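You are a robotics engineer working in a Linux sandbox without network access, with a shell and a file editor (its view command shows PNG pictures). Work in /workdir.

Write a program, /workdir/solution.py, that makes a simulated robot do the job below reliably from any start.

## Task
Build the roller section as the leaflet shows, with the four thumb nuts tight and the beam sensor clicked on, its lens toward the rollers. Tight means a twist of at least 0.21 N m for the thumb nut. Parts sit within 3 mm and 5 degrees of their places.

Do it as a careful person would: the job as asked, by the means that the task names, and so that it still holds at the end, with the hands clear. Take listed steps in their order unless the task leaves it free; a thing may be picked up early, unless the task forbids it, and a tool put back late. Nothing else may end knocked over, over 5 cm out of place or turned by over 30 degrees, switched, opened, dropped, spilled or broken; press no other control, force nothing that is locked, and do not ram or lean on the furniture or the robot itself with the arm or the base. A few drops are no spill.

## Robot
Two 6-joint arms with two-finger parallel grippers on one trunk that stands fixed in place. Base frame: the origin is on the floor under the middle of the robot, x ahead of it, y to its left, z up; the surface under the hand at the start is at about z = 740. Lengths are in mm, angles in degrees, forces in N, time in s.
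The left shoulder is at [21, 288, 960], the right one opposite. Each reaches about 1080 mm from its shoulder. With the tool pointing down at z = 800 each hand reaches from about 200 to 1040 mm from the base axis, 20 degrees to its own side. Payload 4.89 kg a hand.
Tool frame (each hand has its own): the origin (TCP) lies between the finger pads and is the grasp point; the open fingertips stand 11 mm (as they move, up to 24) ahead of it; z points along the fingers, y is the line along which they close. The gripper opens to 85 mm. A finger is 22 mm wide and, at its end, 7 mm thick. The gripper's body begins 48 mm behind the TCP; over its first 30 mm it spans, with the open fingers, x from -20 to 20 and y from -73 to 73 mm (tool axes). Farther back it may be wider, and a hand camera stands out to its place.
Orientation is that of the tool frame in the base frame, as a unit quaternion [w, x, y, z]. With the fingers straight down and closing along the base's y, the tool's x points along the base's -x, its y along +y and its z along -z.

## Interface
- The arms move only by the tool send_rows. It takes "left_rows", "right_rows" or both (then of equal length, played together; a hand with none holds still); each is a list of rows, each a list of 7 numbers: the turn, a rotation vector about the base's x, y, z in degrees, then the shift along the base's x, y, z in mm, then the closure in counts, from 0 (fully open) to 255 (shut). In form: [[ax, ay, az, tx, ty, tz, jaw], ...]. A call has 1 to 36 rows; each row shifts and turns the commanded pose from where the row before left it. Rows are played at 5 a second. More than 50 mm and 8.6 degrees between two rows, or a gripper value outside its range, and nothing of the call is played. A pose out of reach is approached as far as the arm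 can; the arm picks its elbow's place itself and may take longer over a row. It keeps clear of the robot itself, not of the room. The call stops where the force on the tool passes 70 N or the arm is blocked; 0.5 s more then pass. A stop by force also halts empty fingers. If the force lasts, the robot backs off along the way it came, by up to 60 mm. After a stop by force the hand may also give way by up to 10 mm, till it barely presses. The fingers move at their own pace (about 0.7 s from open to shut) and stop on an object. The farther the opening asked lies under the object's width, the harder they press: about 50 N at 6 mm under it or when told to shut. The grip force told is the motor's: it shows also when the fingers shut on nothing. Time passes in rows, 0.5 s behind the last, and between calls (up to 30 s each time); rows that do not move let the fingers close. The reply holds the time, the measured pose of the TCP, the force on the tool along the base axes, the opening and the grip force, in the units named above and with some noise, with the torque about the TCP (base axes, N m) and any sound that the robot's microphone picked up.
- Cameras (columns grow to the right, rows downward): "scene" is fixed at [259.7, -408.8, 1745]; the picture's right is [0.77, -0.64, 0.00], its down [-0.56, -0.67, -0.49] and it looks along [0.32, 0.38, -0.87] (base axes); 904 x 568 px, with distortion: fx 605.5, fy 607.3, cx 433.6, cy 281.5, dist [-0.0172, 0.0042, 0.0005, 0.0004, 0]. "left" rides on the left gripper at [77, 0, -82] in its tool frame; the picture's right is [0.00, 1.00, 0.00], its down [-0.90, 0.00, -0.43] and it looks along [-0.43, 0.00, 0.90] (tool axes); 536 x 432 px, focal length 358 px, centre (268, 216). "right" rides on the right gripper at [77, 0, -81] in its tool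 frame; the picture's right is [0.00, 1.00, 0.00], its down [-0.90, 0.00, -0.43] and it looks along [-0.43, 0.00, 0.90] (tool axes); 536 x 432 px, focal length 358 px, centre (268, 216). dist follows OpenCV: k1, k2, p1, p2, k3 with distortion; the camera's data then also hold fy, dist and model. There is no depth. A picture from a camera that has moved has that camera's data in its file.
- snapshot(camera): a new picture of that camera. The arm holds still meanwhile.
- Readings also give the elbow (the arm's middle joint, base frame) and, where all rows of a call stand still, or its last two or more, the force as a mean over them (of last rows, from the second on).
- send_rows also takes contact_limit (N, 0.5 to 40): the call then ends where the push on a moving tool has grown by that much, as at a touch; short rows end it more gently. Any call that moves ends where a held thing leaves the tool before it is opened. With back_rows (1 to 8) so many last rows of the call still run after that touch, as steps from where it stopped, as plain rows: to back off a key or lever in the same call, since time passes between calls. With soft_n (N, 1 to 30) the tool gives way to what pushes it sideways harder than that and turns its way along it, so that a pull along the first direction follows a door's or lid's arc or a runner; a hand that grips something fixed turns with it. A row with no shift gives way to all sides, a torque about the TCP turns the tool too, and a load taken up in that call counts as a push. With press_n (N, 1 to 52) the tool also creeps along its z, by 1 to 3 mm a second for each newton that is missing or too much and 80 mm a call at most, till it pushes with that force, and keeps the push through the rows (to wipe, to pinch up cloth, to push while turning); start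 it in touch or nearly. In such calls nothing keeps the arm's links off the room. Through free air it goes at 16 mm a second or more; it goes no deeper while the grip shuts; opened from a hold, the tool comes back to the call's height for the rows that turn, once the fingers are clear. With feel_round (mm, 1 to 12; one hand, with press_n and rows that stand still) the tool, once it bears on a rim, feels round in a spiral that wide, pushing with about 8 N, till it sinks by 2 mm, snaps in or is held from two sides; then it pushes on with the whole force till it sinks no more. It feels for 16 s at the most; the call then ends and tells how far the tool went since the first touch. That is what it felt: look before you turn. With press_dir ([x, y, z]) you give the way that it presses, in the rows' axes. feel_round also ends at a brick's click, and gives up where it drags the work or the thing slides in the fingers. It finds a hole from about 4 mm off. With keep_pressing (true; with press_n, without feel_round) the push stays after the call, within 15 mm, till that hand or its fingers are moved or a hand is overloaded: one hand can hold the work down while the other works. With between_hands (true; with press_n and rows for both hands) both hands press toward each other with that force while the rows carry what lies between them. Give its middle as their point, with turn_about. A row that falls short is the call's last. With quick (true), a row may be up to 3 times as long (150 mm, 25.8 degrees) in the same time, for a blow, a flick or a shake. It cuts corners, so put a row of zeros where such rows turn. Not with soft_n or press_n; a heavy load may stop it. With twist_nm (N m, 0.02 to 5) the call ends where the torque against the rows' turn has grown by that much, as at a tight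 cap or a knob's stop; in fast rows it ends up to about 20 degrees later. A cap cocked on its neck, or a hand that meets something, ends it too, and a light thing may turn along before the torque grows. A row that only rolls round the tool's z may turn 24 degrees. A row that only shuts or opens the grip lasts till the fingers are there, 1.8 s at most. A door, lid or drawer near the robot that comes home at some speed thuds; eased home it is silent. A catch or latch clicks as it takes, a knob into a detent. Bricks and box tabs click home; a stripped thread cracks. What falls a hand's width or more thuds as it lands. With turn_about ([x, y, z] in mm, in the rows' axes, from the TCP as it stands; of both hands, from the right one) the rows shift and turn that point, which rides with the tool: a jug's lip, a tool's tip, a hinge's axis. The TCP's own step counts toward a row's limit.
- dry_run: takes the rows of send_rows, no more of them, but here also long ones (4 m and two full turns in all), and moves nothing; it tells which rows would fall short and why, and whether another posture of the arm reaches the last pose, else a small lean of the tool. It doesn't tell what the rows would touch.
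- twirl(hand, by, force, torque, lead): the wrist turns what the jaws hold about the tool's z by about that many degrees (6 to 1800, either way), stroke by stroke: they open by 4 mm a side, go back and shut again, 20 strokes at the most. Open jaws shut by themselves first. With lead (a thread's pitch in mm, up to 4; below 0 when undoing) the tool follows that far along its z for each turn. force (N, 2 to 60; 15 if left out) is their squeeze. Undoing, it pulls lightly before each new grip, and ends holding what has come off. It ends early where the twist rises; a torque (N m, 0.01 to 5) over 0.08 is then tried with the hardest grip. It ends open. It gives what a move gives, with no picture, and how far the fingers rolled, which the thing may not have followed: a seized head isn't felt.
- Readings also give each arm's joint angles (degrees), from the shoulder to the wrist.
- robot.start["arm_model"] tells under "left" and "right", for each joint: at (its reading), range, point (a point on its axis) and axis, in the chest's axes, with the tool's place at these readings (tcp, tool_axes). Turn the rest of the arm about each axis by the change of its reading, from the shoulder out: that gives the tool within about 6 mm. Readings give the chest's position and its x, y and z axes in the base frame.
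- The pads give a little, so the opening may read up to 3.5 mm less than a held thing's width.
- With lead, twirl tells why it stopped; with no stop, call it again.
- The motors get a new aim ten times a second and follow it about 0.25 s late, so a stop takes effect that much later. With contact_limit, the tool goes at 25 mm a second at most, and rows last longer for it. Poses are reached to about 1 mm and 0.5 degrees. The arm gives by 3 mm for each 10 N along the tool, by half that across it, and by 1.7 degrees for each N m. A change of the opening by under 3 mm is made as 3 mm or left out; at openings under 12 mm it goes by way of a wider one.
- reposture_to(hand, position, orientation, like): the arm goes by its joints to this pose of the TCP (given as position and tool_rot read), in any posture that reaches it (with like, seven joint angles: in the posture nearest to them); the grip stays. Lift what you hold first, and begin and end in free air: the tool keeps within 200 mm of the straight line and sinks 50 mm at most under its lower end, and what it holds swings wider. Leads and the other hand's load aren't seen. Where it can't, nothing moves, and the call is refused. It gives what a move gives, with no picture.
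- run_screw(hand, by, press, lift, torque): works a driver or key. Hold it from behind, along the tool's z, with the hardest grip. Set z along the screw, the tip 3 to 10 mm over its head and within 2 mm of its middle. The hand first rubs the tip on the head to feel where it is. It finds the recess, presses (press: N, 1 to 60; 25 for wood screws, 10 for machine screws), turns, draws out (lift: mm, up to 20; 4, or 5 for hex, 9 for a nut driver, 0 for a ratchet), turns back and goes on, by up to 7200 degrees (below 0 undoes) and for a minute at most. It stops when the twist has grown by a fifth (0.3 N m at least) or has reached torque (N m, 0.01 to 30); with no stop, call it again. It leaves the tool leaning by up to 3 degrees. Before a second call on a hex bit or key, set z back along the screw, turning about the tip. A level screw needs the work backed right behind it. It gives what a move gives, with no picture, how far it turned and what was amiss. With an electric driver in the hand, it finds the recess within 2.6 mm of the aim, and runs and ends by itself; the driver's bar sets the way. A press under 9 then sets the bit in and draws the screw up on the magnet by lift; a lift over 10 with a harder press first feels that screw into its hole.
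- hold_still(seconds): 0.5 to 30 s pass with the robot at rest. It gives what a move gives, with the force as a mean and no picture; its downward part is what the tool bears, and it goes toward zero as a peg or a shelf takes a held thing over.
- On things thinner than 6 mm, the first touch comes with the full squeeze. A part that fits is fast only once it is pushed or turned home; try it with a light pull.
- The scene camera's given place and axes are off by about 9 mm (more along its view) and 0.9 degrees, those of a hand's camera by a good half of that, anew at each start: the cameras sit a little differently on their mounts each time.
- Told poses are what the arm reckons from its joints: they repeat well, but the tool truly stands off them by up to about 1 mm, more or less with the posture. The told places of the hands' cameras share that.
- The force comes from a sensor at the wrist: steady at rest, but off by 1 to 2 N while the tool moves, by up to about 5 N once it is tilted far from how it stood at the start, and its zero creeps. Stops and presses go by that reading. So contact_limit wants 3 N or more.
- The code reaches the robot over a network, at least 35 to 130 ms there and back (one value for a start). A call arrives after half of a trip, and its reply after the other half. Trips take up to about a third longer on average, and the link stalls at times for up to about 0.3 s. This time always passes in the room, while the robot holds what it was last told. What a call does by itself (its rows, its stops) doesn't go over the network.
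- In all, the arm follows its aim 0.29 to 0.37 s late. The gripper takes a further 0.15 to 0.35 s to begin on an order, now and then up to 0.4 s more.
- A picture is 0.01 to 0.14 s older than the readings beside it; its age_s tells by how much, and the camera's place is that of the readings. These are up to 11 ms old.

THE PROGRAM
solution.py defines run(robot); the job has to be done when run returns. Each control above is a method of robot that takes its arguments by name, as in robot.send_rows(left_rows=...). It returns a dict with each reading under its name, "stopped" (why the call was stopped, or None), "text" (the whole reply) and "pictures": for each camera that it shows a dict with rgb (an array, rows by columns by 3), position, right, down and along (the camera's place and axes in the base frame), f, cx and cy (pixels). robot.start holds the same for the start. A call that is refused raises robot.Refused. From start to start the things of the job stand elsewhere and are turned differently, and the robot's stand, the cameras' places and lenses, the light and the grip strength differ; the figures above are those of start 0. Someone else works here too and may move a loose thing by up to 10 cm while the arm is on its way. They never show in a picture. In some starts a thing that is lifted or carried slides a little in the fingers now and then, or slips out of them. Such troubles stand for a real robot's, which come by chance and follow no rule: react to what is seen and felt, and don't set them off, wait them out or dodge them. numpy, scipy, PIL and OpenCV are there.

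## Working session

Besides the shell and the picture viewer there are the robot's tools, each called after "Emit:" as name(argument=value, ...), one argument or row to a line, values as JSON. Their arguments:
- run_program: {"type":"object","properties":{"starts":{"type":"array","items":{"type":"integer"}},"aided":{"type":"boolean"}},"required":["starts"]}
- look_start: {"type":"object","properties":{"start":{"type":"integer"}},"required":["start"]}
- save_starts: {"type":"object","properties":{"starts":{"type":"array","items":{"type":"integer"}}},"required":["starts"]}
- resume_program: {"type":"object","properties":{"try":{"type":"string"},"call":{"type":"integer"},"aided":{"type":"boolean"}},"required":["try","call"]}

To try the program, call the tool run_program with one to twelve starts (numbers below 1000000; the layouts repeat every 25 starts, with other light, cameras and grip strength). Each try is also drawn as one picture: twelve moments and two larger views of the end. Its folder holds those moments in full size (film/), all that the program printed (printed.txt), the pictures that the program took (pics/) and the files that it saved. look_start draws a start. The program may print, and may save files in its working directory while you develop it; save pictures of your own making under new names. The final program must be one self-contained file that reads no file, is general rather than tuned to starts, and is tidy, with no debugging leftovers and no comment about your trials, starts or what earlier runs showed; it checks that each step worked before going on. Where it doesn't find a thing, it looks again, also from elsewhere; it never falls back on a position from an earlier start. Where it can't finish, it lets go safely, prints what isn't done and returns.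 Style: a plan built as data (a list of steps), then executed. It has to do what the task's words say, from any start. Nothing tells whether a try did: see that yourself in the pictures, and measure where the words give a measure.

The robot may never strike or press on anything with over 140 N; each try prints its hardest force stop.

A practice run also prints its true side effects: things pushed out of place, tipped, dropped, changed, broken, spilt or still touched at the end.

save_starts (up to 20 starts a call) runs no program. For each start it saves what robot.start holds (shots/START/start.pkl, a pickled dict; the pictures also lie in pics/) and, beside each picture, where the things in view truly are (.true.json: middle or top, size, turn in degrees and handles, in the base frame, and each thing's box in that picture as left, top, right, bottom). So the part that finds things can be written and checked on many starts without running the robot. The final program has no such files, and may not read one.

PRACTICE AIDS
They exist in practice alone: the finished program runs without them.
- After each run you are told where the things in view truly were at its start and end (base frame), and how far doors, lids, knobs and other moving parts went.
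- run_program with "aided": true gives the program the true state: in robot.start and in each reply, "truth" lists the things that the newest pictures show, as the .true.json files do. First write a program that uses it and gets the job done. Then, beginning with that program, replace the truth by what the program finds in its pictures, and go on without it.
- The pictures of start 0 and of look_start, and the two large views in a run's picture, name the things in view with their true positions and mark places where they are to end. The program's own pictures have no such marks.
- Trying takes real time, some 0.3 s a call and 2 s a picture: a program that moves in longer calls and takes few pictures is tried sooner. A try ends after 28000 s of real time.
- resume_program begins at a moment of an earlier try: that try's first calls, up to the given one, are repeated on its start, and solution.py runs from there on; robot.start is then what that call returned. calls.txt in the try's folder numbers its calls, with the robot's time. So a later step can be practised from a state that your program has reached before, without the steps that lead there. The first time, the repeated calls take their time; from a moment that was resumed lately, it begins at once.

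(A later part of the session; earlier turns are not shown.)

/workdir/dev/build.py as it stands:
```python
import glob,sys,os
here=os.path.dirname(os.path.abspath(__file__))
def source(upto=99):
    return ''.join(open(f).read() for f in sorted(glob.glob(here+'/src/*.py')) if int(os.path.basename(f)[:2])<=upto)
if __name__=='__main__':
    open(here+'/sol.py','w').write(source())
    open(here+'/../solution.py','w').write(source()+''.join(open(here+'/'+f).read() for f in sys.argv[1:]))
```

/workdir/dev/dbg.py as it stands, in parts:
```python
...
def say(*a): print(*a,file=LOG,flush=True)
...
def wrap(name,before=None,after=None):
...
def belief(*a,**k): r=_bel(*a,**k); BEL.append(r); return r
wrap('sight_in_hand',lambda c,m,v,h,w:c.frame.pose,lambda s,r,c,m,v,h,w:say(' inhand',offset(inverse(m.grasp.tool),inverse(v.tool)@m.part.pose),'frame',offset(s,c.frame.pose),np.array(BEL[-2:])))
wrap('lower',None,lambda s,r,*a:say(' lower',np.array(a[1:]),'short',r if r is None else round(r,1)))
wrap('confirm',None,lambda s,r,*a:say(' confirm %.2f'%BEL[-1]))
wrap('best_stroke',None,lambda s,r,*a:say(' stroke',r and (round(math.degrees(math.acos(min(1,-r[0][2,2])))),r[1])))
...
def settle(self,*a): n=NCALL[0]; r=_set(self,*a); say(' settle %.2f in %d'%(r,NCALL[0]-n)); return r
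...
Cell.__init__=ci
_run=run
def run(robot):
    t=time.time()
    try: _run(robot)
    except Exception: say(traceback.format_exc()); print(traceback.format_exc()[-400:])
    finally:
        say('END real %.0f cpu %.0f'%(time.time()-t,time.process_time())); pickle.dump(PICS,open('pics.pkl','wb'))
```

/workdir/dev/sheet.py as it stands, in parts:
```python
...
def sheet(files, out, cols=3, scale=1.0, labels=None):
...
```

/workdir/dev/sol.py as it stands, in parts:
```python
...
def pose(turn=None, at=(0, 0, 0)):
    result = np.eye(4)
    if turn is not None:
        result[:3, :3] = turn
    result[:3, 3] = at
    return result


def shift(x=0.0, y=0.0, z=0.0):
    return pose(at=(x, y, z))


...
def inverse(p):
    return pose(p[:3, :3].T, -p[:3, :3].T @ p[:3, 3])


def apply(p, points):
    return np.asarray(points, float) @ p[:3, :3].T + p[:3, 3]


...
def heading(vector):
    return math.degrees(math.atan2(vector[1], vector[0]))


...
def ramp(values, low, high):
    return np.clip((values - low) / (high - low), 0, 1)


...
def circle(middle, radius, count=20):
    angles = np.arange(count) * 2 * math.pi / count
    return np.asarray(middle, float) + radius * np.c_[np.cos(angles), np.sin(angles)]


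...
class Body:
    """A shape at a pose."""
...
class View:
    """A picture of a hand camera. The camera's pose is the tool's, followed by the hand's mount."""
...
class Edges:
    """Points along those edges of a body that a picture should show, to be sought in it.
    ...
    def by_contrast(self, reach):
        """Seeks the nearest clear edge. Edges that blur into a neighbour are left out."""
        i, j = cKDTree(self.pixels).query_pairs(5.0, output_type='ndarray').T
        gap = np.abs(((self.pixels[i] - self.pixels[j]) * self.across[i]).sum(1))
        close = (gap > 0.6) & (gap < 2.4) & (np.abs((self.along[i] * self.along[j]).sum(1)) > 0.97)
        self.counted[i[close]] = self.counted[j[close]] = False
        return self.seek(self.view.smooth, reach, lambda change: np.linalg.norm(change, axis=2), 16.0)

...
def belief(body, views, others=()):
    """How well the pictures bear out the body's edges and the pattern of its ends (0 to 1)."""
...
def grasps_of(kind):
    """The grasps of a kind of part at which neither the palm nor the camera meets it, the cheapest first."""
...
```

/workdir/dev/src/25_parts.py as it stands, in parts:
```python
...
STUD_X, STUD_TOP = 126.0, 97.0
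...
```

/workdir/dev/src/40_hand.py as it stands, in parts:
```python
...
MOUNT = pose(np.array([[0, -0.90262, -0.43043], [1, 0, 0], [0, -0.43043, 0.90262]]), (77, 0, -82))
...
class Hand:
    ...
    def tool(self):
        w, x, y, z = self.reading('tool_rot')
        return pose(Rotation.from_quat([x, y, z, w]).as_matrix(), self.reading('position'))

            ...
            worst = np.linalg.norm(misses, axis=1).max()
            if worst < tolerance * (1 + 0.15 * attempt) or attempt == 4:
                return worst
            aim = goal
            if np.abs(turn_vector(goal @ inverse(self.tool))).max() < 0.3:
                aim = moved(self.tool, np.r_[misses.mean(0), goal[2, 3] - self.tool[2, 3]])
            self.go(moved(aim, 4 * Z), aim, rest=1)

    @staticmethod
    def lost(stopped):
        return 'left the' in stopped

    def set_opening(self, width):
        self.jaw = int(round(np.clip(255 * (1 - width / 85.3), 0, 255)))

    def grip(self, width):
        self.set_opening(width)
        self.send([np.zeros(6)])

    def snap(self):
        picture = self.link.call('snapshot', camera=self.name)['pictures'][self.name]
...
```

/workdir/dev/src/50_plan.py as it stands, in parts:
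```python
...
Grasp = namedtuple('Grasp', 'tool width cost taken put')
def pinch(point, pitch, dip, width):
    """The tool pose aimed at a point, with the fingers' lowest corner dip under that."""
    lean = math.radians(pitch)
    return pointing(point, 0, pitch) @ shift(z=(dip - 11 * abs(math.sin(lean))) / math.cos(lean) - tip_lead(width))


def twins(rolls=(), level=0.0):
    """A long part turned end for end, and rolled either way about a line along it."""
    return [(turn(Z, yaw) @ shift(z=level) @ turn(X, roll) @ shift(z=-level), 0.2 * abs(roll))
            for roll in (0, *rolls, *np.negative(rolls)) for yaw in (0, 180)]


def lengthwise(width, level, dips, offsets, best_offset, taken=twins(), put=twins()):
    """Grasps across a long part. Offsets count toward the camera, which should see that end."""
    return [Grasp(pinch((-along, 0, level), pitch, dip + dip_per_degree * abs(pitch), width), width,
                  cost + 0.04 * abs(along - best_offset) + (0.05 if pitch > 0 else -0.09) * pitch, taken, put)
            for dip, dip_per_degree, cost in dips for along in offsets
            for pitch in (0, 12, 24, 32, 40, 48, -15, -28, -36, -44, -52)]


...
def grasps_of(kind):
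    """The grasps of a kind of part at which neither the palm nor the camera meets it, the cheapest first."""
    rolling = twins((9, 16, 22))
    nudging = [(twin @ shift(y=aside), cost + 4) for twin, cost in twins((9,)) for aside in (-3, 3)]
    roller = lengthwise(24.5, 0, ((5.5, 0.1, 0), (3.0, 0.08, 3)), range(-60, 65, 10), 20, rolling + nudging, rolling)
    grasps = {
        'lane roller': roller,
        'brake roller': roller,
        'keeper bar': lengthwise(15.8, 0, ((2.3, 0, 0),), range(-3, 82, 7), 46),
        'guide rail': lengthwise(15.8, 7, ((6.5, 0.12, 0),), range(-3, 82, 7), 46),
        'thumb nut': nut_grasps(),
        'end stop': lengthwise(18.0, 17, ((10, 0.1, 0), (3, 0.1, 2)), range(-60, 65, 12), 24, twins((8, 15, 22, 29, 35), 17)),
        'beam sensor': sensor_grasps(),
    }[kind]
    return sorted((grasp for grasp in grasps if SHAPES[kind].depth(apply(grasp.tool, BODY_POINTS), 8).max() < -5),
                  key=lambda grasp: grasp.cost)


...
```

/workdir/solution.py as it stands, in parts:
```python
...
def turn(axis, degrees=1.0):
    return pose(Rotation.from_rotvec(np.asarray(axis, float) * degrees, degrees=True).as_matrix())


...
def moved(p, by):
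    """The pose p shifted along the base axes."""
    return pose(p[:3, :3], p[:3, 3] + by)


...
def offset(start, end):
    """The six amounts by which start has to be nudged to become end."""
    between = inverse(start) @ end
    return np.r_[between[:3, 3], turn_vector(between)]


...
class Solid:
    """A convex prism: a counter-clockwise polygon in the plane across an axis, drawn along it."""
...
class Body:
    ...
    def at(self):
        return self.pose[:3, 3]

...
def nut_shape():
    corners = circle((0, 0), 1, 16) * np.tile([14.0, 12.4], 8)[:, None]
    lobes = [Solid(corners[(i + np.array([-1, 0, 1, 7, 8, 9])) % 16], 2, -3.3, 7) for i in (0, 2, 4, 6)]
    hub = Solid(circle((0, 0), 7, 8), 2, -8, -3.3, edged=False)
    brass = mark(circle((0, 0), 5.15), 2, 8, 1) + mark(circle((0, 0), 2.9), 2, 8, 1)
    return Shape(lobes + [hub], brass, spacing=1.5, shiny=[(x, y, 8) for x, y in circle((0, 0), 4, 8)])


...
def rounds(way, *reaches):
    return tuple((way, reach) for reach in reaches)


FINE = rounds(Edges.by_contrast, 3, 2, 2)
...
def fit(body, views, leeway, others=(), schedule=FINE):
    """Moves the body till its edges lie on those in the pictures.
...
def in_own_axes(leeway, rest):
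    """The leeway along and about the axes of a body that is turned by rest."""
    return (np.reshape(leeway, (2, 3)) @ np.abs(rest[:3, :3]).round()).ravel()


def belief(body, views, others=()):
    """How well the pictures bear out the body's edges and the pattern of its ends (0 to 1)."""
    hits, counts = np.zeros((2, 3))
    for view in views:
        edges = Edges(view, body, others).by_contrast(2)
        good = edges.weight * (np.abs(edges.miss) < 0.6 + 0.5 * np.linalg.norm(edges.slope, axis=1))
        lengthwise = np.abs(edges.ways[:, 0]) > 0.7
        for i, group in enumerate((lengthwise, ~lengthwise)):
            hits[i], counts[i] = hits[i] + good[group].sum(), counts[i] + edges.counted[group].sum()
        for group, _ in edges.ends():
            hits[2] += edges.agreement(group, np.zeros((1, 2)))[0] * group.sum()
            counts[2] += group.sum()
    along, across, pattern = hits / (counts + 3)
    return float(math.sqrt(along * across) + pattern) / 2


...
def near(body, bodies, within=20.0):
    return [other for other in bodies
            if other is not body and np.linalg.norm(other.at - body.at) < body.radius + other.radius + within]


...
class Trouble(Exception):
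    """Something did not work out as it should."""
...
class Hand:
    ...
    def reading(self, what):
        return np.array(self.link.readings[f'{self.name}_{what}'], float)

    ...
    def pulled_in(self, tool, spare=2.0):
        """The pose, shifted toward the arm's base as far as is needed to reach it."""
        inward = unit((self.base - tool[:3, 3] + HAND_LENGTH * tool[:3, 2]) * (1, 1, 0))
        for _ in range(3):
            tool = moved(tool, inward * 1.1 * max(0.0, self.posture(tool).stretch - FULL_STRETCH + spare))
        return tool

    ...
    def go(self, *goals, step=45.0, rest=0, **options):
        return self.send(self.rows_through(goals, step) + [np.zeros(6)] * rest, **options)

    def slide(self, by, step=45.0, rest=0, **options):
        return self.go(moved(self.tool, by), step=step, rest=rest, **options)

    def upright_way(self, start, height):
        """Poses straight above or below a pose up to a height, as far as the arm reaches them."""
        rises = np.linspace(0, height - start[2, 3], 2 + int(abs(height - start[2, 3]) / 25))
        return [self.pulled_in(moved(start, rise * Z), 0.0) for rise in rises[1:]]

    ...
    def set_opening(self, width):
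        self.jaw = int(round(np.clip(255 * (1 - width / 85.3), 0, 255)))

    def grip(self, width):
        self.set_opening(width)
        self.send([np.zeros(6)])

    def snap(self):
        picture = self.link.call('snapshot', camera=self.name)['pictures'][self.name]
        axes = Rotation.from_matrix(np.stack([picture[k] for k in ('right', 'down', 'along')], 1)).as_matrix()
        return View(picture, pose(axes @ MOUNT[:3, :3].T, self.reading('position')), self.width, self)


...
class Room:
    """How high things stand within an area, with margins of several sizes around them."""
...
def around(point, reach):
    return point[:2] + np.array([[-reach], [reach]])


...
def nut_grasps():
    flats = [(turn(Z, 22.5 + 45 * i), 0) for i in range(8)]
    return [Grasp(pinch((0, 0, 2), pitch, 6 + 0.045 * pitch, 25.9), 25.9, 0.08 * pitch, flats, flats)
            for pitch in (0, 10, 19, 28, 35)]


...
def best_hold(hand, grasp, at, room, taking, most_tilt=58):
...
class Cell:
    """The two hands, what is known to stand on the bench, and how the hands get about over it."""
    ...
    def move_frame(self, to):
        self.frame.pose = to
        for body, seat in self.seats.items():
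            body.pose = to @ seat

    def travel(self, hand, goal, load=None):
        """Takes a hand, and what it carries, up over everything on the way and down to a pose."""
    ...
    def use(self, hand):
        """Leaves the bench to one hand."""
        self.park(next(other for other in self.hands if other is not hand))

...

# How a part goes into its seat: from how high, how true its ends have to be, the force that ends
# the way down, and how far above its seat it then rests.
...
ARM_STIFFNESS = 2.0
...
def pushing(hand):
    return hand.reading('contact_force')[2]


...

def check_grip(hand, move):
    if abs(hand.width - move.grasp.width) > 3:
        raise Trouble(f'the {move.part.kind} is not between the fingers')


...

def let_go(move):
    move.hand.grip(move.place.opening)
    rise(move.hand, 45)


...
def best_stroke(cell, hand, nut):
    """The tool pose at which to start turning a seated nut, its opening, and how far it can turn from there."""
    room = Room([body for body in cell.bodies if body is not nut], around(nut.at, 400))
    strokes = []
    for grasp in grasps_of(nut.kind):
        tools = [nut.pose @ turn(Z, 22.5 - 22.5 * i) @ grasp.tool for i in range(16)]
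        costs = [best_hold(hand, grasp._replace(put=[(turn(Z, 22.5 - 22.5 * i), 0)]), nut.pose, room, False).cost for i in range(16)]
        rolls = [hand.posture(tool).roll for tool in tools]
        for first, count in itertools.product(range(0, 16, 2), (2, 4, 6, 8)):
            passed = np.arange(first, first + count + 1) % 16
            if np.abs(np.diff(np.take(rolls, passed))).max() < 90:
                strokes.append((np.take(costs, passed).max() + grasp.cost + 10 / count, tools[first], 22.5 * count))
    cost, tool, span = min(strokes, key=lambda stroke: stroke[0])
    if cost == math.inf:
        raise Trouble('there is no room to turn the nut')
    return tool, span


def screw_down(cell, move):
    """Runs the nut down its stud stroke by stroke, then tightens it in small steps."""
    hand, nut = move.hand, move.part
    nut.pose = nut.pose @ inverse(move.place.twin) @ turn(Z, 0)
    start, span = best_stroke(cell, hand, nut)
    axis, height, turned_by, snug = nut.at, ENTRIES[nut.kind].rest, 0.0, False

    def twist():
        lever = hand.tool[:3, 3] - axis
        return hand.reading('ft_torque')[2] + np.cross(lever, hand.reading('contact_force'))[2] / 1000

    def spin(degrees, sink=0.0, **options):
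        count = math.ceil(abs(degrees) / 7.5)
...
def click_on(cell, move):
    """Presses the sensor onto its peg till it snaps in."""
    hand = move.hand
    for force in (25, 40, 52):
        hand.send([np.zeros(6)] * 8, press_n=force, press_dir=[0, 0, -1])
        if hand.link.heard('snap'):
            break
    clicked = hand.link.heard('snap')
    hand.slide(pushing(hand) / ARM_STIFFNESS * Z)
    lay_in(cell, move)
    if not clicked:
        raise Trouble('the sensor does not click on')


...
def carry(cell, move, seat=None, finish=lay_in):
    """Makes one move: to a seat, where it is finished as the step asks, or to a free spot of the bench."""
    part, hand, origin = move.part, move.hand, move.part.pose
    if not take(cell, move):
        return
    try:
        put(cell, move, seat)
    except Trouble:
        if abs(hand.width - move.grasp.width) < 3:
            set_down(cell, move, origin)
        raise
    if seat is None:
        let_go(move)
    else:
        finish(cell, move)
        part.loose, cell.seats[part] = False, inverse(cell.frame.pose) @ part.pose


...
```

```bash
cd /workdir/dev; awk '/^MOVE #161/,/^FOUND #216/' ../runs/019_start0/log.txt | cut -c1-260; cat sheet.py
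```

```text
MOVE #161 t293 brake roller [ 892. -288.  758.] -> [797. -53. 775.] seat right 20/0 roll-0 cost5 pk0.0 o41 pl4.0 o29
  #162 r 7 [  -8.9   -0.2    0.6   90.2 -148.     1.4]  -> [871.7, -289.3, 840.2] t 295.4 F [-0.4, -0.3, 0.6] T [0.05, -0.03, 0.01] w 41.8
  #163 snap 52 right
 sight [-0.14  0.03 -0.23 -0.    0.17  0.02] 0.64
  #164 r 2 [ -0.    0.2   0.2  -0.1   0.  -38.6]  -> [871.3, -289.4, 801.9] t 296.8 F [-0.4, -0.5, 0.6] T [0.09, -0.05, 0.03] w 41.8
 settle 0.43 in 0
  #165 r 8 [  0.    0.    0.    0.    0.  -26.3] {'contact_limit': 6} -> [871.9, -289.3, 775.1] t 299.1 F [-0.2, -0.2, 0.7] T [0.05, -0.02, 0.0] w 41.8
 lower [26.29  6.  ] short -0.5
  #166 r 1 [0. 0. 0. 0. 0. 0.]  -> [871.9, -289.2, 775.2] t 301.4 F [-0.1, 0.5, 0.8] T [0.03, 0.01, 0.01] w 24.5
  #167 r 3 [ 0.  0.  0.  0.  0. 25.]  -> [871.7, -289.5, 800.3] t 302.9 F [-0.3, -0.4, -1.4] T [0.06, -0.01, -0.01] w 24.5
  #168 r 16 [  0.2  -0.4  -0.8 -94.9 235.2  23.2]  -> [776.4, -53.8, 822.7] t 306.9 F [-0.2, -0.2, -1.1] T [0.03, 0.01, 0.02] w 24.5
  #169 snap 53 right
 inhand [-0.21  0.03  0.48 -0.   -0.31 -0.1 ] frame [-0.04  0.07 -0.06  0.02  0.    0.05] [0.69 0.51]
  #170 r 3 [ 0.   0.   0.   0.7 -0.7  0.3]  -> [777.3, -54.7, 823.4] t 308.4 F [0.0, -0.2, -1.3] T [0.05, 0.03, 0.02] w 24.5
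 settle 0.88 in 1
  #171 snap 54 right
 inhand [-0.21  0.02  0.52  0.   -0.33 -0.12] frame [-0.03 -0.19  0.07 -0.    0.    0.03] [0.68 0.5 ]
  #172 r 3 [-0.1  0.2  0.4 -0.3  0.4 -0.3]  -> [776.8, -54.3, 823.1] t 310.0 F [-0.3, -0.1, -1.2] T [0.02, -0.01, 0.01] w 24.5
 settle 0.27 in 1
  #173 r 10 [  0.   0.   0.   0.   0. -33.] {'contact_limit': 8} -> [776.6, -54.6, 793.8] t 312.8 F [-0.8, -0.6, 2.5] T [0.02, 0.29, 0.03] w 24.5 stopped in row 10 (right hand): the force on the tool changed by as much as was asked; the commanded pose now lies
 lower [33.03  8.  ] short 5.6
  #174 r 3 [-0.1  0.1 -0.   0.4  0.3 29.3]  -> [777.0, -53.8, 823.0] t 314.2 F [-0.1, -0.2, -1.4] T [0.04, 0.02, 0.0] w 24.5
  #175 snap 55 right
 inhand [-0.22  0.01  0.54  0.   -0.24 -0.12] frame [ 0.02 -0.02  0.15  0.01  0.   -0.03] [0.7  0.57]
 settle 0.73 in 0
  #176 r 10 [  0.    0.    0.    0.    0.  -32.8] {'contact_limit': 8} -> [777.2, -54.1, 793.8] t 317.4 F [-0.8, -0.9, 2.0] T [0.05, 0.26, 0.05] w 24.5 stopped in row 10 (right hand): the force on the tool changed by as much as was asked; the commanded pose no
 lower [32.85  8.  ] short 5.3
  #177 r 1 [0. 0. 0. 0. 0. 0.]  -> [777.1, -54.1, 793.8] t 318.8 F [-0.3, -0.6, 0.6] T [0.1, -0.03, 0.02] w 29.5
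  #178 r 3 [ 0.  0.  0.  0.  0. 45.]  -> [777.0, -54.3, 838.6] t 320.2 F [-0.1, 0.0, 0.1] T [0.02, -0.02, -0.01] w 29.5
  #179 snap 56 right
 confirm 0.70
MOVE #179 t320 keeper bar [648. 180. 744.] -> [878.  14. 790.] seat left 39/12 roll0 cost4 pk0.4 o32 pl1.7 o27
  #180 r 19 [  -0.1   -0.2   -3.  -327.  -425.7  261.4]  -> [449.8, -479.8, 1099.6] t 331.4 F [0.1, 0.6, 0.1] T [-0.05, 0.03, 0.01] w 29.5
  #181 l 15 [  -7.4   -8.3  -83.5  192.2 -255.  -267.1]  -> [642.7, 224.4, 833.3] t 335.2 F [-1.4, 0.5, -0.2] T [-0.1, -0.19, 0.03] w 32.4
  #182 snap 57 left
 sight [ 0.34 -0.21 -0.03 -0.   -0.   -0.02] 0.71
  #183 l 2 [  0.1  -0.1   0.2   0.2  -0.2 -39.7]  -> [643.1, 224.2, 793.5] t 336.6 F [-0.5, 0.0, 0.6] T [0.02, -0.07, 0.01] w 32.4
 settle 0.12 in 0
  #184 l 8 [  0.    0.    0.    0.    0.  -25.9] {'contact_limit': 6} -> [642.9, 224.2, 767.7] t 339.0 F [-0.4, 0.1, 0.5] T [-0.01, -0.06, 0.01] w 32.4
 lower [25.92  6.  ] short 0.1
  #185 l 1 [0. 0. 0. 0. 0. 0.]  -> [642.9, 224.2, 767.6] t 340.6 F [-0.8, -0.2, 0.3] T [0.07, -0.11, -0.01] w 15.8
  #186 l 3 [ 0.  0.  0.  0.  0. 25.]  -> [642.8, 224.5, 792.4] t 342.0 F [-0.2, 0.4, -1.8] T [-0.05, -0.02, -0.01] w 15.8
  #187 l 15 [  -0.    -0.1   -3.9  233.1 -166.9   78.5]  -> [875.8, 56.9, 870.5] t 345.8 F [-0.9, -0.1, -1.1] T [0.04, -0.12, 0.0] w 15.8
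  #188 snap 58 left
! sight_in_hand the frame is not where it was
 inhand [ 1.22  0.    0.8  -0.   -0.85 -0.11] frame [0. 0. 0. 0. 0. 0.] [0.64 0.  ]
  #189 l 25 [  -0.1    0.1  132.2 -186.9  447.   -73.1]  -> [688.9, 503.6, 797.2] t 351.9 F [0.2, -0.3, -0.6] T [-0.01, 0.05, -0.01] w 15.8
  #190 snap 59 left
 inhand [-0.48 -0.04 -0.46  0.   -0.04 -0.14] frame [0. 0. 0. 0. 0. 0.] [0.   0.35]
 settle 2.23 in 0
  #191 l 10 [  0.    0.    0.    0.    0.  -32.3] {'contact_limit': 5} -> [689.2, 503.3, 767.6] t 354.9 F [0.7, -0.1, 0.9] T [0.21, -0.17, -0.01] w 15.8 stopped in row 10 (left hand): the force on the tool changed by as much as was asked; the commanded pose no
 lower [32.34  5.  ] short 3.5
  #192 l 1 [0. 0. 0. 0. 0. 0.]  -> [689.1, 503.3, 767.5] t 356.4 F [0.5, 0.1, 0.3] T [-0.03, 0.05, -0.01] w 27.4
  #193 l 3 [ 0.  0.  0.  0.  0. 45.]  -> [688.7, 503.5, 812.5] t 357.7 F [0.4, 0.2, -0.2] T [-0.03, 0.02, -0.01] w 27.4
! carry the frame is not where it was
  #194 l 1 [0. 0. 0. 0. 0. 0.]  -> [688.7, 503.4, 812.5] t 359.1 F [0.2, 0.4, -0.1] T [-0.05, -0.01, -0.02] w 33.1
  #195 r 1 [0. 0. 0. 0. 0. 0.]  -> [449.9, -479.8, 1099.6] t 360.4 F [-0.1, -0.3, 0.3] T [0.05, -0.02, 0.01] w 35.6
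  #196 l 13 [  -4.4   11.   -44.6 -238.7  -23.5  287.5]  -> [450.0, 479.7, 1100.2] t 363.8 F [0.0, -0.4, -0.4] T [0.04, -0.01, -0.01] w 85.3
  #197 snap 60 left
  #198 l 10 [ -0.2   0.1   0.1 290.    0.3 -10.2]  -> [739.7, 479.9, 1089.9] t 366.7 F [-0.4, -0.2, 0.0] T [0.03, -0.09, 0.0] w 85.3
  #199 snap 61 left
  #200 l 8 [   0.1  -10.1    0.1  140.3 -149.9  -49.9]  -> [880.5, 329.8, 1040.5] t 369.2 F [-0.2, 0.3, -0.1] T [-0.04, -0.06, -0.01] w 85.3
  #201 snap 62 left
  #202 l 9 [   0.    10.     0.  -160.5 -199.8   29.5]  -> [719.9, 130.9, 1069.5] t 372.0 F [0.5, 0.3, 0.2] T [-0.04, 0.07, -0.01] w 85.3
  #203 snap 63 left
  #204 l 9 [   0.3    0.2   -0.2 -249.9   -0.9   30.5]  -> [470.0, 130.0, 1100.6] t 374.7 F [0.6, -0.1, -0.2] T [0.01, 0.06, 0.02] w 85.3
  #205 snap 64 left
  #206 l 11 [ -0.3  -0.1   0.2 -20.  350.   -0.6]  -> [450.0, 480.1, 1099.7] t 377.9 F [0.2, -0.8, 0.3] T [0.1, 0.03, 0.0] w 85.3
  #207 r 3 [ 0.2  0.1 -0.   0.  -0.3  0.4]  -> [450.0, -479.8, 1099.6] t 380.0 F [-0.2, -0.2, 0.9] T [0.04, -0.02, 0.0] w 85.0
  #208 snap 65 right
  #209 r 10 [  0.2   0.1   0.  290.   -0.2  -9.6]  -> [739.1, -479.7, 1090.2] t 382.9 F [-0.5, -0.5, 0.3] T [0.07, -0.06, 0.0] w 85.0
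  #210 snap 66 right
  #211 r 8 [ -0.1  -9.9  -0.  140.9 149.7 -50.2]  -> [880.5, -330.3, 1039.9] t 385.5 F [0.0, 0.1, 0.4] T [0.01, 0.02, 0.02] w 85.0
  #212 snap 67 right
  #213 r 9 [   0.1    9.6    0.1 -160.5  200.3   30.1]  -> [720.9, -129.9, 1070.3] t 388.2 F [0.1, 0.3, 0.2] T [-0.01, 0.01, 0.01] w 85.0
  #214 snap 68 right
  #215 r 9 [  -0.2    0.2   -0.  -250.9   -0.1   29.7]  -> [469.9, -130.5, 1099.4] t 391.0 F [0.3, -0.5, 0.2] T [0.09, 0.06, 0.02] w 85.0
  #216 snap 69 right
 orient 10 [180.   0.   0.] 0.00
FOUND #216 10 short [] frame [794.1    9.8  739.65] -87.24 low []
import sys, cv2, numpy as np
def sheet(files, out, cols=3, scale=1.0, labels=None):
    ims=[]
    for i,f in enumerate(files):
        im=cv2.imread(f) if isinstance(f,str) else f
        im=cv2.resize(im,None,fx=scale,fy=scale,interpolation=cv2.INTER_AREA if scale<1 else cv2.INTER_CUBIC)
        cv2.putText(im,labels[i] if labels else (f[-28:] if isinstance(f,str) else str(i)),(4,14),0,0.45,(0,255,255),1)
        ims.append(im)
    h=max(i.shape[0] for i in ims); w=max(i.shape[1] for i in ims)
    rows=(len(ims)+cols-1)//cols
    S=np.zeros((rows*h,cols*w,3),np.uint8)
    for k,im in enumerate(ims):
        S[(k//cols)*h:(k//cols)*h+im.shape[0],(k%cols)*w:(k%cols)*w+im.shape[1]]=im
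    cv2.imwrite(out,S)
if __name__=='__main__':
    sheet(sys.argv[4:],sys.argv[1],int(sys.argv[2]),float(sys.argv[3]))
```

```bash
cd /workdir/dev; cat > lp.py <<'EOF'
"""offline helpers for debug runs: load pics.pkl, rebuild views, overlay"""
import sys,pickle,types,glob
sys.path.insert(0,'/workdir/dev')
from build import source
exec(source())
from sheet import sheet
np.set_printoptions(precision=2, suppress=True, linewidth=200)
def rundir(r): return r if '/' in r else sorted(glob.glob('/workdir/runs/%s*'%r))[0]
def load(r):
    P=pickle.load(open(rundir(r)+'/pics.pkl','rb'))
    for p in P: p['rgb']=cv2.imdecode(p['rgb'],1)
    return P
def mkview(p,mount=None):
    axes = Rotation.from_matrix(np.stack([p[k] for k in ('right', 'down', 'along')], 1)).as_matrix()
    h=types.SimpleNamespace(mount=p.get('mount',MOUNT) if mount is None else mount,name=p['name'])
    return View(p,pose(axes@MOUNT[:3,:3].T,p['tcp']),p['width'],h)
def bodies(p):
    B=[]
    for k,q,l in p.get('bodies',()): b=Body(k,q); b.loose=l; B.append(b)
    return B
def draw(v,bs,others=(),sc=2,gamma=.7,crop=None):
    im=((v.rgb[:,:,::-1]/255)**gamma*255).astype(np.uint8)
    im=cv2.resize(im,None,fx=sc,fy=sc,interpolation=cv2.INTER_CUBIC)
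    for b,col in zip(bs,itertools.cycle([(0,0,255),(0,255,0),(255,0,255),(0,255,255)])):
        e=Edges(v,b,[o for o in others if o is not b])
        for p in e.pixels: cv2.circle(im,tuple(((p+.5)*sc*16-8).astype(int)),14,col,-1,cv2.LINE_AA,4)
    if crop is not None:
        x,y,h=crop; im=cv2.copyMakeBorder(im,900,900,900,900,0)[int((y-h)*sc)+900:int((y-h)*sc)+900+int(2*h*sc),int((x-h)*sc)+900:int((x-h)*sc)+900+int(2*h*sc)]
    return im
def show(ims,cols=2,labels=None): sheet(ims,'/workdir/view/a.png',cols,1,labels or ['']*99)
if __name__=='__main__':
    P=load(sys.argv[1]); I=eval(sys.argv[2]); sc=float(sys.argv[4]) if len(sys.argv)>4 else .7
    show([cv2.resize(((P[i]['rgb'][:,:,::-1]/255)**.75*255).astype(np.uint8),None,fx=sc,fy=sc,interpolation=cv2.INTER_AREA if sc<1 else cv2.INTER_CUBIC) for i in I],int(sys.argv[3]) if len(sys.argv)>3 else 3,[str(i) for i in I])
EOF
cat > t1.py <<'EOF'
from lp import *
P=load('019'); ims=[]
I=[i for i,p in enumerate(P) if abs(p['width']-15.8)<1 and p['tcp'][2]>850]; print(I)
for i in I[:2]:
    v=mkview(P[i]); B=bodies(P[i]); f=B[0]; seated=[b for b in B if not b.loose and 'roller' in b.kind]
    g=[g for g in grasps_of('keeper bar') if abs(-(g.tool@shift(z=20))[0,3]-39)<1.5 and abs(math.degrees(math.atan2(g.tool[0,2],-g.tool[2,2]))-12)<1][0]
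    k=Body('keeper bar',v.tool@inverse(g.tool))
    ims.append(draw(v,[f,k],[k]+seated,1.7))
    e=Edges(v,f,[k]+seated).by_contrast(2); print(len(e.points),e.counted.sum(),e.weight.mean(), belief(f,[v],[k]+seated))
show(ims)
EOF
python3 t1.py
```

```text
[58, 71, 84, 97, 110]
7 7 0.5071896 0.0
10 10 0.7802292 0.2296695718745509
```

View /workdir/view/a.png

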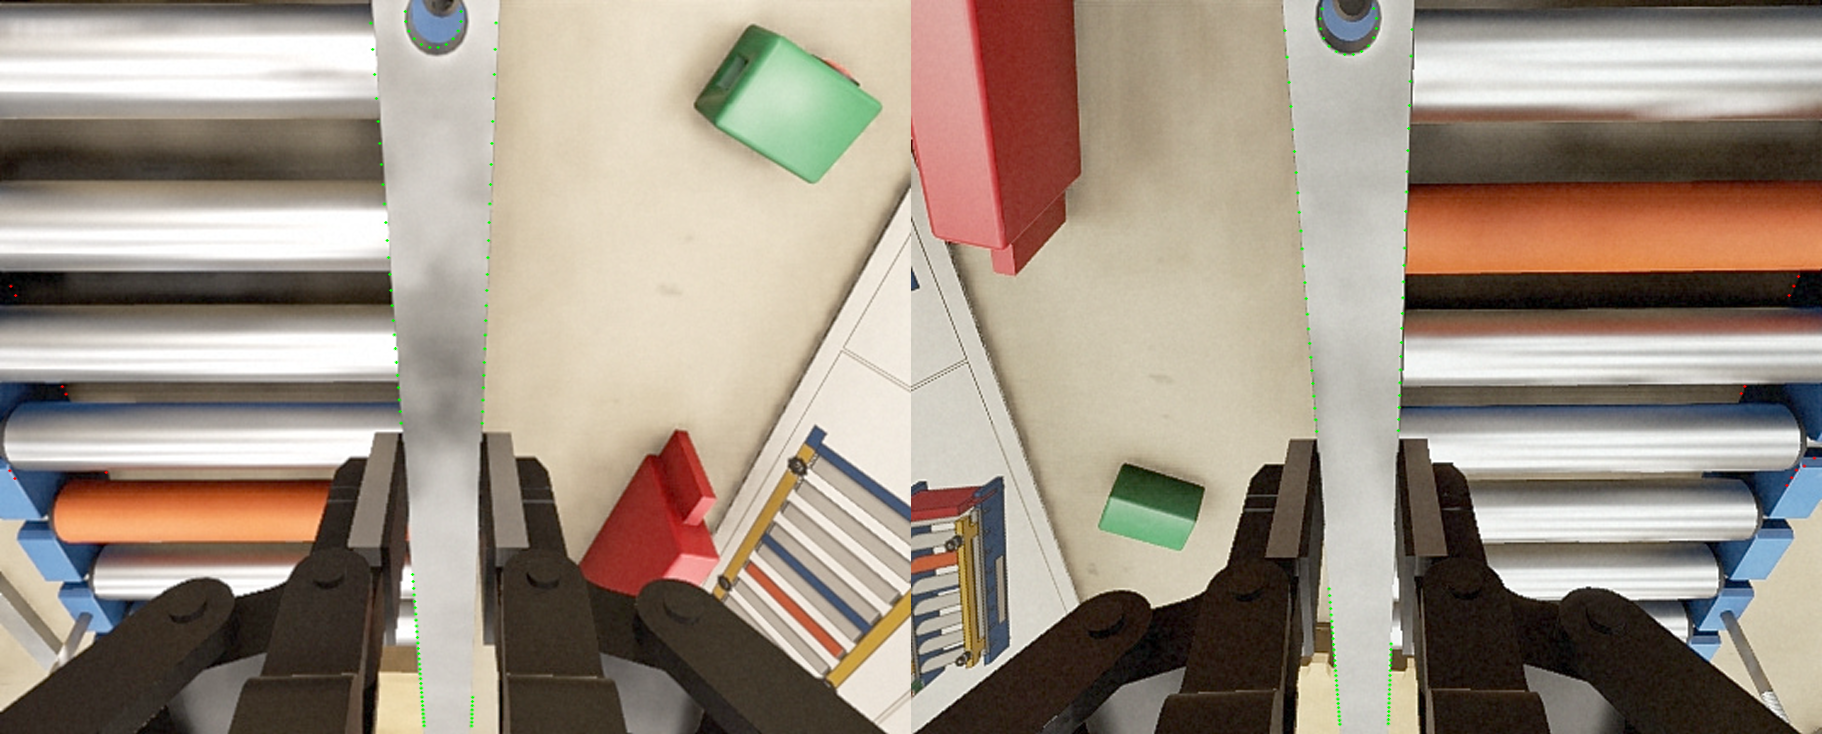

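```bash
cd /workdir/dev; python3 - <<'EOF'
import re
def sub(f,a,b,n=1):
    s=open(f).read(); assert s.count(a)>=1,(f,a); open(f,'w').write(s.replace(a,b) if n==0 else s.replace(a,b,n))
f='src/40_hand.py'
sub(f,'''    @staticmethod
    def lost(stopped):
        return 'left the' in stopped

''','')
f='src/50_plan.py'
sub(f,'''def lengthwise(width, level, dips, offsets, best_offset, taken=twins(), put=twins()):
    """Grasps across a long part. Offsets count toward the camera, which should see that end."""
    return [Grasp(pinch((-along, 0, level), pitch, dip + dip_per_degree * abs(pitch), width), width,
                  cost + 0.04 * abs(along - best_offset) + (0.05 if pitch > 0 else -0.09) * pitch, taken, put)
            for dip, dip_per_degree, cost in dips for along in offsets
            for pitch in (0, 12, 24, 32, 40, 48, -15, -28, -36, -44, -52)]
''','''def lengthwise(width, level, dips, offsets, landmark, taken=twins(), put=twins()):
    """Grasps across a long part, best near its middle and with a landmark of it in the camera's view."""
    grasps, pitches = [], (0, 12, 24, 32, 40, 48, -15, -28, -36, -44, -52)
    for (dip, dip_per_degree, cost), along, pitch in itertools.product(dips, offsets, pitches):
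        tool = pinch((-along, 0, level), pitch, dip + dip_per_degree * abs(pitch), width)
        _, down, ahead = apply(inverse(tool @ MOUNT), (-landmark, 0, level))
        unseen = ramp(-heading((ahead, down)), 24, 33)
        cost += 0.03 * abs(along) + 3 * unseen + (0.05 if pitch > 0 else -0.09) * pitch
        grasps.append(Grasp(tool, width, cost, taken, put))
    return grasps
''')
sub(f,'range(-60, 65, 10), 20, rolling','range(-60, 65, 10), 88, rolling')
sub(f,'range(-3, 82, 7), 46)','range(-3, 82, 7), STUD_X)',0)
sub(f,'range(-60, 65, 12), 24, twins','range(-60, 65, 12), 85, twins')
EOF
cat > t1.py <<'EOF'
from lp import *
def gd(g): return '%d/%d:%.1f'%(-(g.tool@shift(z=20))[0,3],round(math.degrees(math.atan2(g.tool[0,2],-g.tool[2,2]))),g.cost)
for k in ('lane roller','keeper bar','guide rail','end stop'): print(k,[gd(g) for g in grasps_of(k)[:22]])
EOF
python3 t1.py
```

```text
lane roller ['20/0:0.6', '30/0:0.9', '10/0:1.0', '40/0:1.2', '19/12:1.2', '9/12:1.2', '29/12:1.5', '50/0:1.5', '9/24:1.5', '0/32:1.6', '60/0:1.8', '39/12:1.8', '19/24:1.8', '10/-15:1.9', '10/32:1.9', '20/-15:1.9', '0/40:2.0', '29/24:2.1', '49/12:2.1', '20/32:2.2', '30/-15:2.2', '-9/40:2.3']
keeper bar ['53/0:1.6', '60/0:1.8', '67/0:2.0', '53/12:2.2', '74/0:2.2', '60/12:2.4', '81/0:2.4', '46/0:2.4', '48/24:2.6', '67/12:2.6', '46/12:2.7', '43/32:2.8', '55/24:2.8', '74/12:2.8', '51/-15:2.9', '38/40:3.0', '50/32:3.0', '62/24:3.0', '81/12:3.0', '-3/0:3.1', '4/0:3.1', '58/-15:3.1']
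guide rail ['53/0:1.6', '60/0:1.8', '67/0:2.0', '52/12:2.2', '74/0:2.2', '59/12:2.4', '81/0:2.4', '46/0:2.5', '45/24:2.6', '66/12:2.6', '45/12:2.8', '38/32:2.8', '52/24:2.8', '73/12:2.8', '53/-15:2.9', '45/32:3.0', '59/24:3.0', '80/12:3.0', '-3/0:3.1', '4/0:3.1', '60/-15:3.1', '37/40:3.2']
end stop ['12/0:0.4', '24/0:0.7', '10/12:1.0', '36/0:1.1', '22/12:1.3', '48/0:1.4', '10/24:1.6', '-2/32:1.6', '34/12:1.7', '13/-15:1.7', '60/0:1.8', '-1/24:1.9', '22/24:1.9', '9/32:2.0', '-3/40:2.0', '46/12:2.0', '25/-15:2.1', '0/0:2.1', '34/24:2.3', '21/32:2.3', '-15/40:2.4', '8/40:2.4']
```

```bash
cd /workdir/dev; cat > ed.py <<'EOF'
def sub(f,a,b,n=1):
    import glob
    f=glob.glob('/workdir/dev/src/%s*'%f)[0] if f.isdigit() else f
    s=open(f).read(); assert s.count(a)>=1,(f,a); assert n==0 or s.count(a)==1,('many',a); open(f,'w').write(s.replace(a,b))
def between(f,a,b,new):
    """replace from the start of a up to (not including) b"""
    import glob
    f=glob.glob('/workdir/dev/src/%s*'%f)[0] if f.isdigit() else f
    s=open(f).read(); i=s.index(a); j=s.index(b,i+1) if b else len(s); open(f,'w').write(s[:i]+new+s[j:])
EOF
python3 - <<'EOF'
from ed import *
sub('50','+ 3 * unseen','+ 5 * unseen')
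sub('25','''    corners = circle((0, 0), 1, 16) * np.tile([14.0, 12.4], 8)[:, None]
    lobes = [Solid(corners[(i + np.array([-1, 0, 1, 7, 8, 9])) % 16], 2, -3.3, 7) for i in (0, 2, 4, 6)]''',
'''    corners = circle((0, 0), 1, 16) * np.tile([12.4, 14.0], 8)[:, None]
    lobes = [Solid(corners[(i + np.array([0, 1, 2, 8, 9, 10])) % 16], 2, -3.3, 7) for i in (0, 2, 4, 6)]''')
sub('50','flats = [(turn(Z, 22.5 + 45 * i), 0) for i in range(8)]','flats = [(turn(Z, 45 * i), 0) for i in range(8)]')
sub('35','''    return float(math.sqrt(along * across) + pattern) / 2
''','''    return float(math.sqrt(along * across) + pattern) / 2 if counts[2] else math.sqrt(along * across)
''')
between('70','# How a part goes into its seat','def check_grip','''# How a part goes into its seat: from how high, how far aside it has to be for the camera to see the seat,
# how true its ends have to be, the force that ends the way down, and how far above its seat it then rests.
Entry = namedtuple('Entry', 'hover peek tolerance touch rest')
ENTRIES = {
    'lane roller': Entry(30, 0, 0.8, 8, 0),
    'brake roller': Entry(30, 0, 0.8, 8, 0),
    'keeper bar': Entry(58, 28, 0.45, 12, 0),
    'guide rail': Entry(50, 28, 0.45, 12, 0),
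    'thumb nut': Entry(36, 0, 0.5, 4, 5.5),
    'end stop': Entry(42, 0, 0.8, 10, 0),
    'beam sensor': Entry(24, 0, 0.45, 5, 1.2),
}
ON_BENCH = Entry(30, 0, 3.0, 5, 0)
SEARCH_STEPS = ((0, 0, 0), (0, 0, 0), (0.7, 0, 0), (-0.7, 0, 0), (0, 0.7, 0), (0, -0.7, 0))
IN_HAND, FRAME_PLAY = np.array([5, 0.3, 3, 0.3, 3, 0.2]), np.array([1, 1, 0.3, 0.05, 0.05, 0.2])


def lower(hand, level, touch, beyond=0.0):
    """Goes down to a level, and a little beyond, unless something is touched. Gives how far it fell short."""
    hand.slide((level - beyond - hand.tool[2, 3]) * Z, step=4, rest=1, contact_limit=touch)
    return hand.tool[2, 3] - level


def rise(hand, height):
    return hand.go(*hand.upright_way(hand.tool, hand.tool[2, 3] + height), rest=1)


''')
between('70','def check_grip','def let_go','''def holds(move):
    return move.hand.jaw == 255 and abs(move.hand.width - move.grasp.width) < 3


def check_grip(move):
    if not holds(move):
        raise Trouble(f'the {move.part.kind} is not between the fingers')


def sight(cell, part, view):
    """Refines where a loose part lies, from a picture taken close above it."""
    others = near(part, cell.bodies, 60)
    leeway = (3, 3, 3, 0.01, 1.5, 3) if part.kind.endswith('roller') else (3, 3, 0.3, 0.1, 0.1, 10)
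    fit(part, [view], in_own_axes(leeway, unheaded(part.pose)), others, rounds(Edges.by_contrast, 6, 4) + FINE)
    part.trust = belief(part, [view], others)
    if part.trust < 0.3:
        raise Trouble(f'the {part.kind} is not where it was')


def unheaded(at):
    """A pose turned about the vertical till the first of its level axes lies along x."""
    return turn(Z, -heading(at[:3, int(abs(at[2, 0]) > 0.7)])) @ at


def take(cell, move):
    """Looks at the part from above, grips it and lifts it. Gives up if the look calls for another grasp."""
    hand, part, grasp = move.hand, move.part, move.grasp
    cell.use(hand)
    hand.set_opening(move.pick.opening)
    cell.travel(hand, hand.pulled_in(moved(part.pose @ move.pick.twin @ grasp.tool, 65 * Z)))
    before = part.pose
    sight(cell, part, hand.snap())
    if np.abs(apply(part.pose, part.shape.corners) - apply(before, part.shape.corners)).max() > 2.5:
        room = Room([body for body in cell.bodies if body is not part], around(part.at, 400))
        if best_hold(hand, grasp._replace(taken=[(move.pick.twin, 0)]), part.pose, room, True).cost > move.pick.cost + 6:
            return False
    tool = part.pose @ move.pick.twin @ grasp.tool
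    hand.go(moved(tool, 26 * Z), rest=1)
    hand.settle(moved(tool, 26 * Z), [(0, 0, 20)], 0.6 if move.pick.cost > 4 else 1.5)
    if lower(hand, tool[2, 3], 6) < 2.5:
        hand.grip(0)
    if not holds(move):
        hand.failed_at.append(tool)
        hand.grip(move.pick.opening)
        rise(hand, 40)
        raise Trouble(f'the fingers do not get round the {part.kind}')
    rise(hand, 25)
    check_grip(move)
    part.pose = hand.tool @ inverse(grasp.tool)
    return True


def sight_in_hand(move, view, held):
    """How the part sits in the fingers."""
    part = move.part
    part.pose = view.tool @ held
    leeway = in_own_axes(IN_HAND, inverse(move.grasp.tool)) if part.kind == 'beam sensor' else IN_HAND
    fit(part, [view], leeway, (), rounds(Edges.by_contrast, 8, 5) + FINE)
    part.trust = belief(part, [view])
    return inverse(view.tool) @ part.pose


def sight_frame(cell, view, held_part):
    """Refines where the frame is, as the hand over it reckons."""
    frame, covers = Body('frame', cell.frame.pose), [held_part, *cell.seats]
    fit(frame, [view], FRAME_PLAY, covers, rounds(Edges.by_contrast, 4) + FINE)
    edges = Edges(view, frame, covers).by_contrast(2)
    agreeing = (edges.weight * (np.abs(edges.miss) < 1.3))[edges.counted]
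    frame.trust = agreeing.mean() if len(agreeing) > 30 else None
    if frame.trust and frame.trust > 0.3:
        cell.move_frame(frame.pose)
    return frame.trust, len(agreeing)


def put(cell, move, seat=None):
    """Carries the held part over its goal, lines it up by sight and lowers it till it rests there."""
    hand, part = move.hand, move.part
    entry, held = ON_BENCH if seat is None else ENTRIES[part.kind], inverse(move.grasp.tool)
    ends = np.outer((-0.8, 0.8), part.shape.high * X) + part.shape.low * Z
    peek = math.copysign(entry.peek, move.goal[:3, 1] @ (hand.base - move.goal[:3, 3])) * move.goal[:3, 1]

    def aim():
        return (move.goal if seat is None else cell.frame.pose @ seat) @ move.place.twin @ inverse(held)

    cell.travel(hand, moved(aim(), entry.hover * Z + peek), part)
    for aside in SEARCH_STEPS:
        check_grip(move)
        view = hand.snap()
        held = sight_in_hand(move, view, held)
        if seat is not None:
            sight_frame(cell, view, part)
        above = moved(aim(), entry.hover * Z + aside)
        if entry.peek:
            hand.go(above, rest=2)
        hand.settle(above, apply(held, ends), entry.tolerance)
        short = lower(hand, aim()[2, 3] + entry.rest, entry.touch, 3)
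        check_grip(move)
        if short < 2.5:
            part.pose = aim() @ held
            return
        hand.go(above, moved(above, peek), rest=2)
    hand.failed_at.append(aim())
    raise Trouble(f'the {part.kind} does not go into its place')


''')
sub('70','''        tools = [nut.pose @ turn(Z, 22.5 - 22.5 * i) @ grasp.tool for i in range(16)]
        costs = [best_hold(hand, grasp._replace(put=[(turn(Z, 22.5 - 22.5 * i), 0)]), nut.pose, room, False).cost for i in range(16)]''',
'''        phases = [nut.pose @ turn(Z, -22.5 * i) for i in range(16)]
        tools = [phase @ grasp.tool for phase in phases]
        costs = [best_hold(hand, grasp._replace(put=[(shift(), 0)]), phase, room, False).cost for phase in phases]''')
sub('70','''    nut.pose = nut.pose @ inverse(move.place.twin) @ turn(Z, 0)
''','')
sub('70','check_grip(hand, move)','check_grip(move)')
sub('70','''    hand.slide(pushing(hand) / ARM_STIFFNESS * Z)
''','''    hand.slide(hand.reading('contact_force')[2] / 2 * Z)
''')
sub('80','if abs(hand.width - move.grasp.width) < 3:','if holds(move):')
sub('80','part, hand, origin = move.part, move.hand, move.part.pose','part, origin = move.part, move.part.pose')
# debug
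between('dbg.py',"wrap('sight_in_hand'","wrap('confirm'",'''wrap('sight_in_hand',None,lambda s,r,m,v,h:say(' inhand',offset(inverse(m.grasp.tool),r),'%.2f'%m.part.trust))
wrap('sight_frame',lambda c,v,p:c.frame.pose,lambda s,r,c,v,p:say(' frame',offset(s,c.frame.pose),r))
wrap('lower',None,lambda s,r,*a:say(' lower short',r if r is None else round(r,1),'F',a[0].reading('contact_force')))
''')
sub('dbg.py','_run=run\n','''STATES={}; RESUME=None
_bp=build_plan
def build_plan():
    plan=_bp()
    def note(i,action):
        def g(cell,*a):
            STATES[NCALL[0]]=pickle.dumps(dict(i=i,frame=cell.frame.pose,others=[(b.kind,b.pose,b.loose,cell.seats.get(b)) for b in cell.others],top=cell.top,hands=[(h.mount,h.jaw,h.base) for h in cell.hands]))
            say('STEP',i,'#%d'%NCALL[0],plan[i].title); return action(cell,*a)
        return g
    return plan[RESUME['i']:] if RESUME else plan
_fp=fit_part
def fit_part(cell,step,rest):
    i=[s.title for s in _bp()].index(step.title)
    STATES[NCALL[0]]=pickle.dumps(dict(i=i,n=NCALL[0],frame=cell.frame.pose,others=[(b.kind,b.pose,b.loose,cell.seats.get(b)) for b in cell.others],top=cell.top,hands=[(h.mount,h.jaw) for h in cell.hands],model=cell.hands[0].link.robot.start['arm_model']))
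    say('STEP #%d'%NCALL[0],step.title); return _fp(cell,step,rest)
_sv=Cell.survey
def survey(c):
    if RESUME and c.frame is None:
        c.frame=Body('frame',RESUME['frame']); c.top=RESUME['top']; NCALL[0]=RESUME['n']
        for k,q,l,s in RESUME['others']:
            b=Body(k,q); b.loose=l; c.others.append(b)
            if s is not None: c.seats[b]=s
        for h,(m,j) in zip(c.hands,RESUME['hands']): h.mount,h.jaw=m,j
    else: _sv(c)
Cell.survey=survey
_run=run
''')
between('dbg.py','    plan=_bp()\n','    return plan[RESUME','    plan=_bp()\n')
sub('dbg.py','''    t=time.time()
''','''    t=time.time()
    if RESUME: robot.start.setdefault('arm_model',RESUME['model'])
''')
sub('dbg.py',"pickle.dump(PICS,open('pics.pkl','wb'))","pickle.dump(PICS,open('pics.pkl','wb')); pickle.dump(STATES,open('states.pkl','wb'))")
EOF
cat > resume.py <<'EOF'
"""python3 resume.py RUN CALL : builds a debug solution that goes on from a saved step"""
import sys,pickle,base64,zlib,glob
from build import source
S=pickle.load(open(sorted(glob.glob('/workdir/runs/%s*'%sys.argv[1]))[0]+'/states.pkl','rb'))[int(sys.argv[2])]
open('/workdir/solution.py','w').write(source()+open('dbg.py').read()+'\nimport base64,zlib\nRESUME=pickle.loads(zlib.decompress(base64.b64decode(%r)))\n'%base64.b64encode(zlib.compress(S)))
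EOF
cat > lg <<'EOF'
#!/bin/bash
# lg RUN [from-pattern] : the short log
d=$(ls -d /workdir/runs/$1* | head -1); if [ -n "$2" ]; then awk "/$2/{p=1} p" $d/log.txt; else cat $d/log.txt; fi | grep -v '^  #' | cut -c1-190
EOF
chmod +x lg; python3 build.py dbg.py; python3 -c "import ast;ast.parse(open('../solution.py').read())"; head -5 ../runs/019_start0/calls.txt
```

```text
1 2.4 s send_rows
2 5.4 s send_rows
3 5.5 s snapshot
4 8.3 s send_rows
5 8.5 s snapshot
```

Emit:
run_program(
  starts=[0],
  aided=true,
)

```text
start 0: the program ran to its end; ended at 746 s after 409 calls; force stops 0; side effects: none; picture: runs/020_start0/film.png
truly, at the start (base frame, mm): roller frame middle [794.0, 9.0, 787.0], turned -87.0 degrees; lane roller middle [789.0, 322.0, 764.0], turned -95.0 degrees; lane roller middle [845.0, 317.0, 764.0], turned -95.0 degrees; lane roller middle [945.0, 363.0, 755.0], turned 53.0 degrees; lane roller middle [557.0, 217.0, 752.0], turned 92.0 degrees; lane roller middle [772.0, -299.0, 764.0], turned -89.0 degrees; brake roller middle [892.0, -289.0, 757.0], turned 3.0 degrees; lane roller middle [745.0, -436.0, 752.0], turned 5.0 degrees; lane roller middle [716.0, -300.0, 764.0], turned -89.0 degrees; keeper bar middle [648.0, 180.0, 744.0], turned -84.0 degrees; guide rail middle [510.0, 299.0, 754.0], turned -90.0 degrees; keeper bar middle [629.0, -179.0, 744.0], turned 96.0 degrees; guide rail middle [574.0, -138.0, 754.0], turned -92.0 degrees; end stop middle [967.0, -123.0, 768.0], turned -11.0 degrees; thumb nut middle [570.0, 439.0, 748.0], turned -86.0 degrees; thumb nut middle [531.0, -243.0, 748.0], turned 178.0 degrees
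truly, at the end (base frame, mm): roller frame middle [787.0, 11.0, 787.0], turned -88.0 degrees; lane roller middle [782.0, 116.0, 776.0], turned -178.0 degrees; lane roller middle [780.0, 158.0, 776.0], turned -178.0 degrees; lane roller middle [791.0, -136.0, 776.0], turned 2.0 degrees; lane roller middle [785.0, 74.0, 776.0], turned -178.0 degrees; lane roller middle [786.0, 32.0, 776.0], turned -178.0 degrees; brake roller middle [788.0, -52.0, 776.0], turned 2.0 degrees; lane roller middle [789.0, -94.0, 776.0], turned 2.0 degrees; lane roller middle [786.0, -10.0, 776.0], turned 2.0 degrees; keeper bar middle [871.0, 13.0, 790.0], turned -88.0 degrees; guide rail middle [510.0, 299.0, 754.0], turned -90.0 degrees; keeper bar middle [872.0, 14.0, 798.0], turned 92.0 degrees; guide rail middle [574.0, -138.0, 754.0], turned -92.0 degrees; end stop middle [967.0, -123.0, 768.0], turned -11.0 degrees; thumb nut middle [570.0, 439.0, 748.0], turned -86.0 degrees; thumb nut middle [756.0, 513.0, 748.0], turned 22.0 degrees
far keeper bar: the fingers do not get round the keeper bar
far keeper bar: the keeper bar has not stayed in its place
far keeper bar: the keeper bar is not between the fingers
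far keeper bar: no loose keeper bar is to be seen
far keeper bar: no loose keeper bar is to be seen
Not done: far keeper bar, near keeper bar, far guide rail, near guide rail, far left thumb nut, far right thumb nut, near left thumb nut, near right thumb nut, end stop, beam sensor
```

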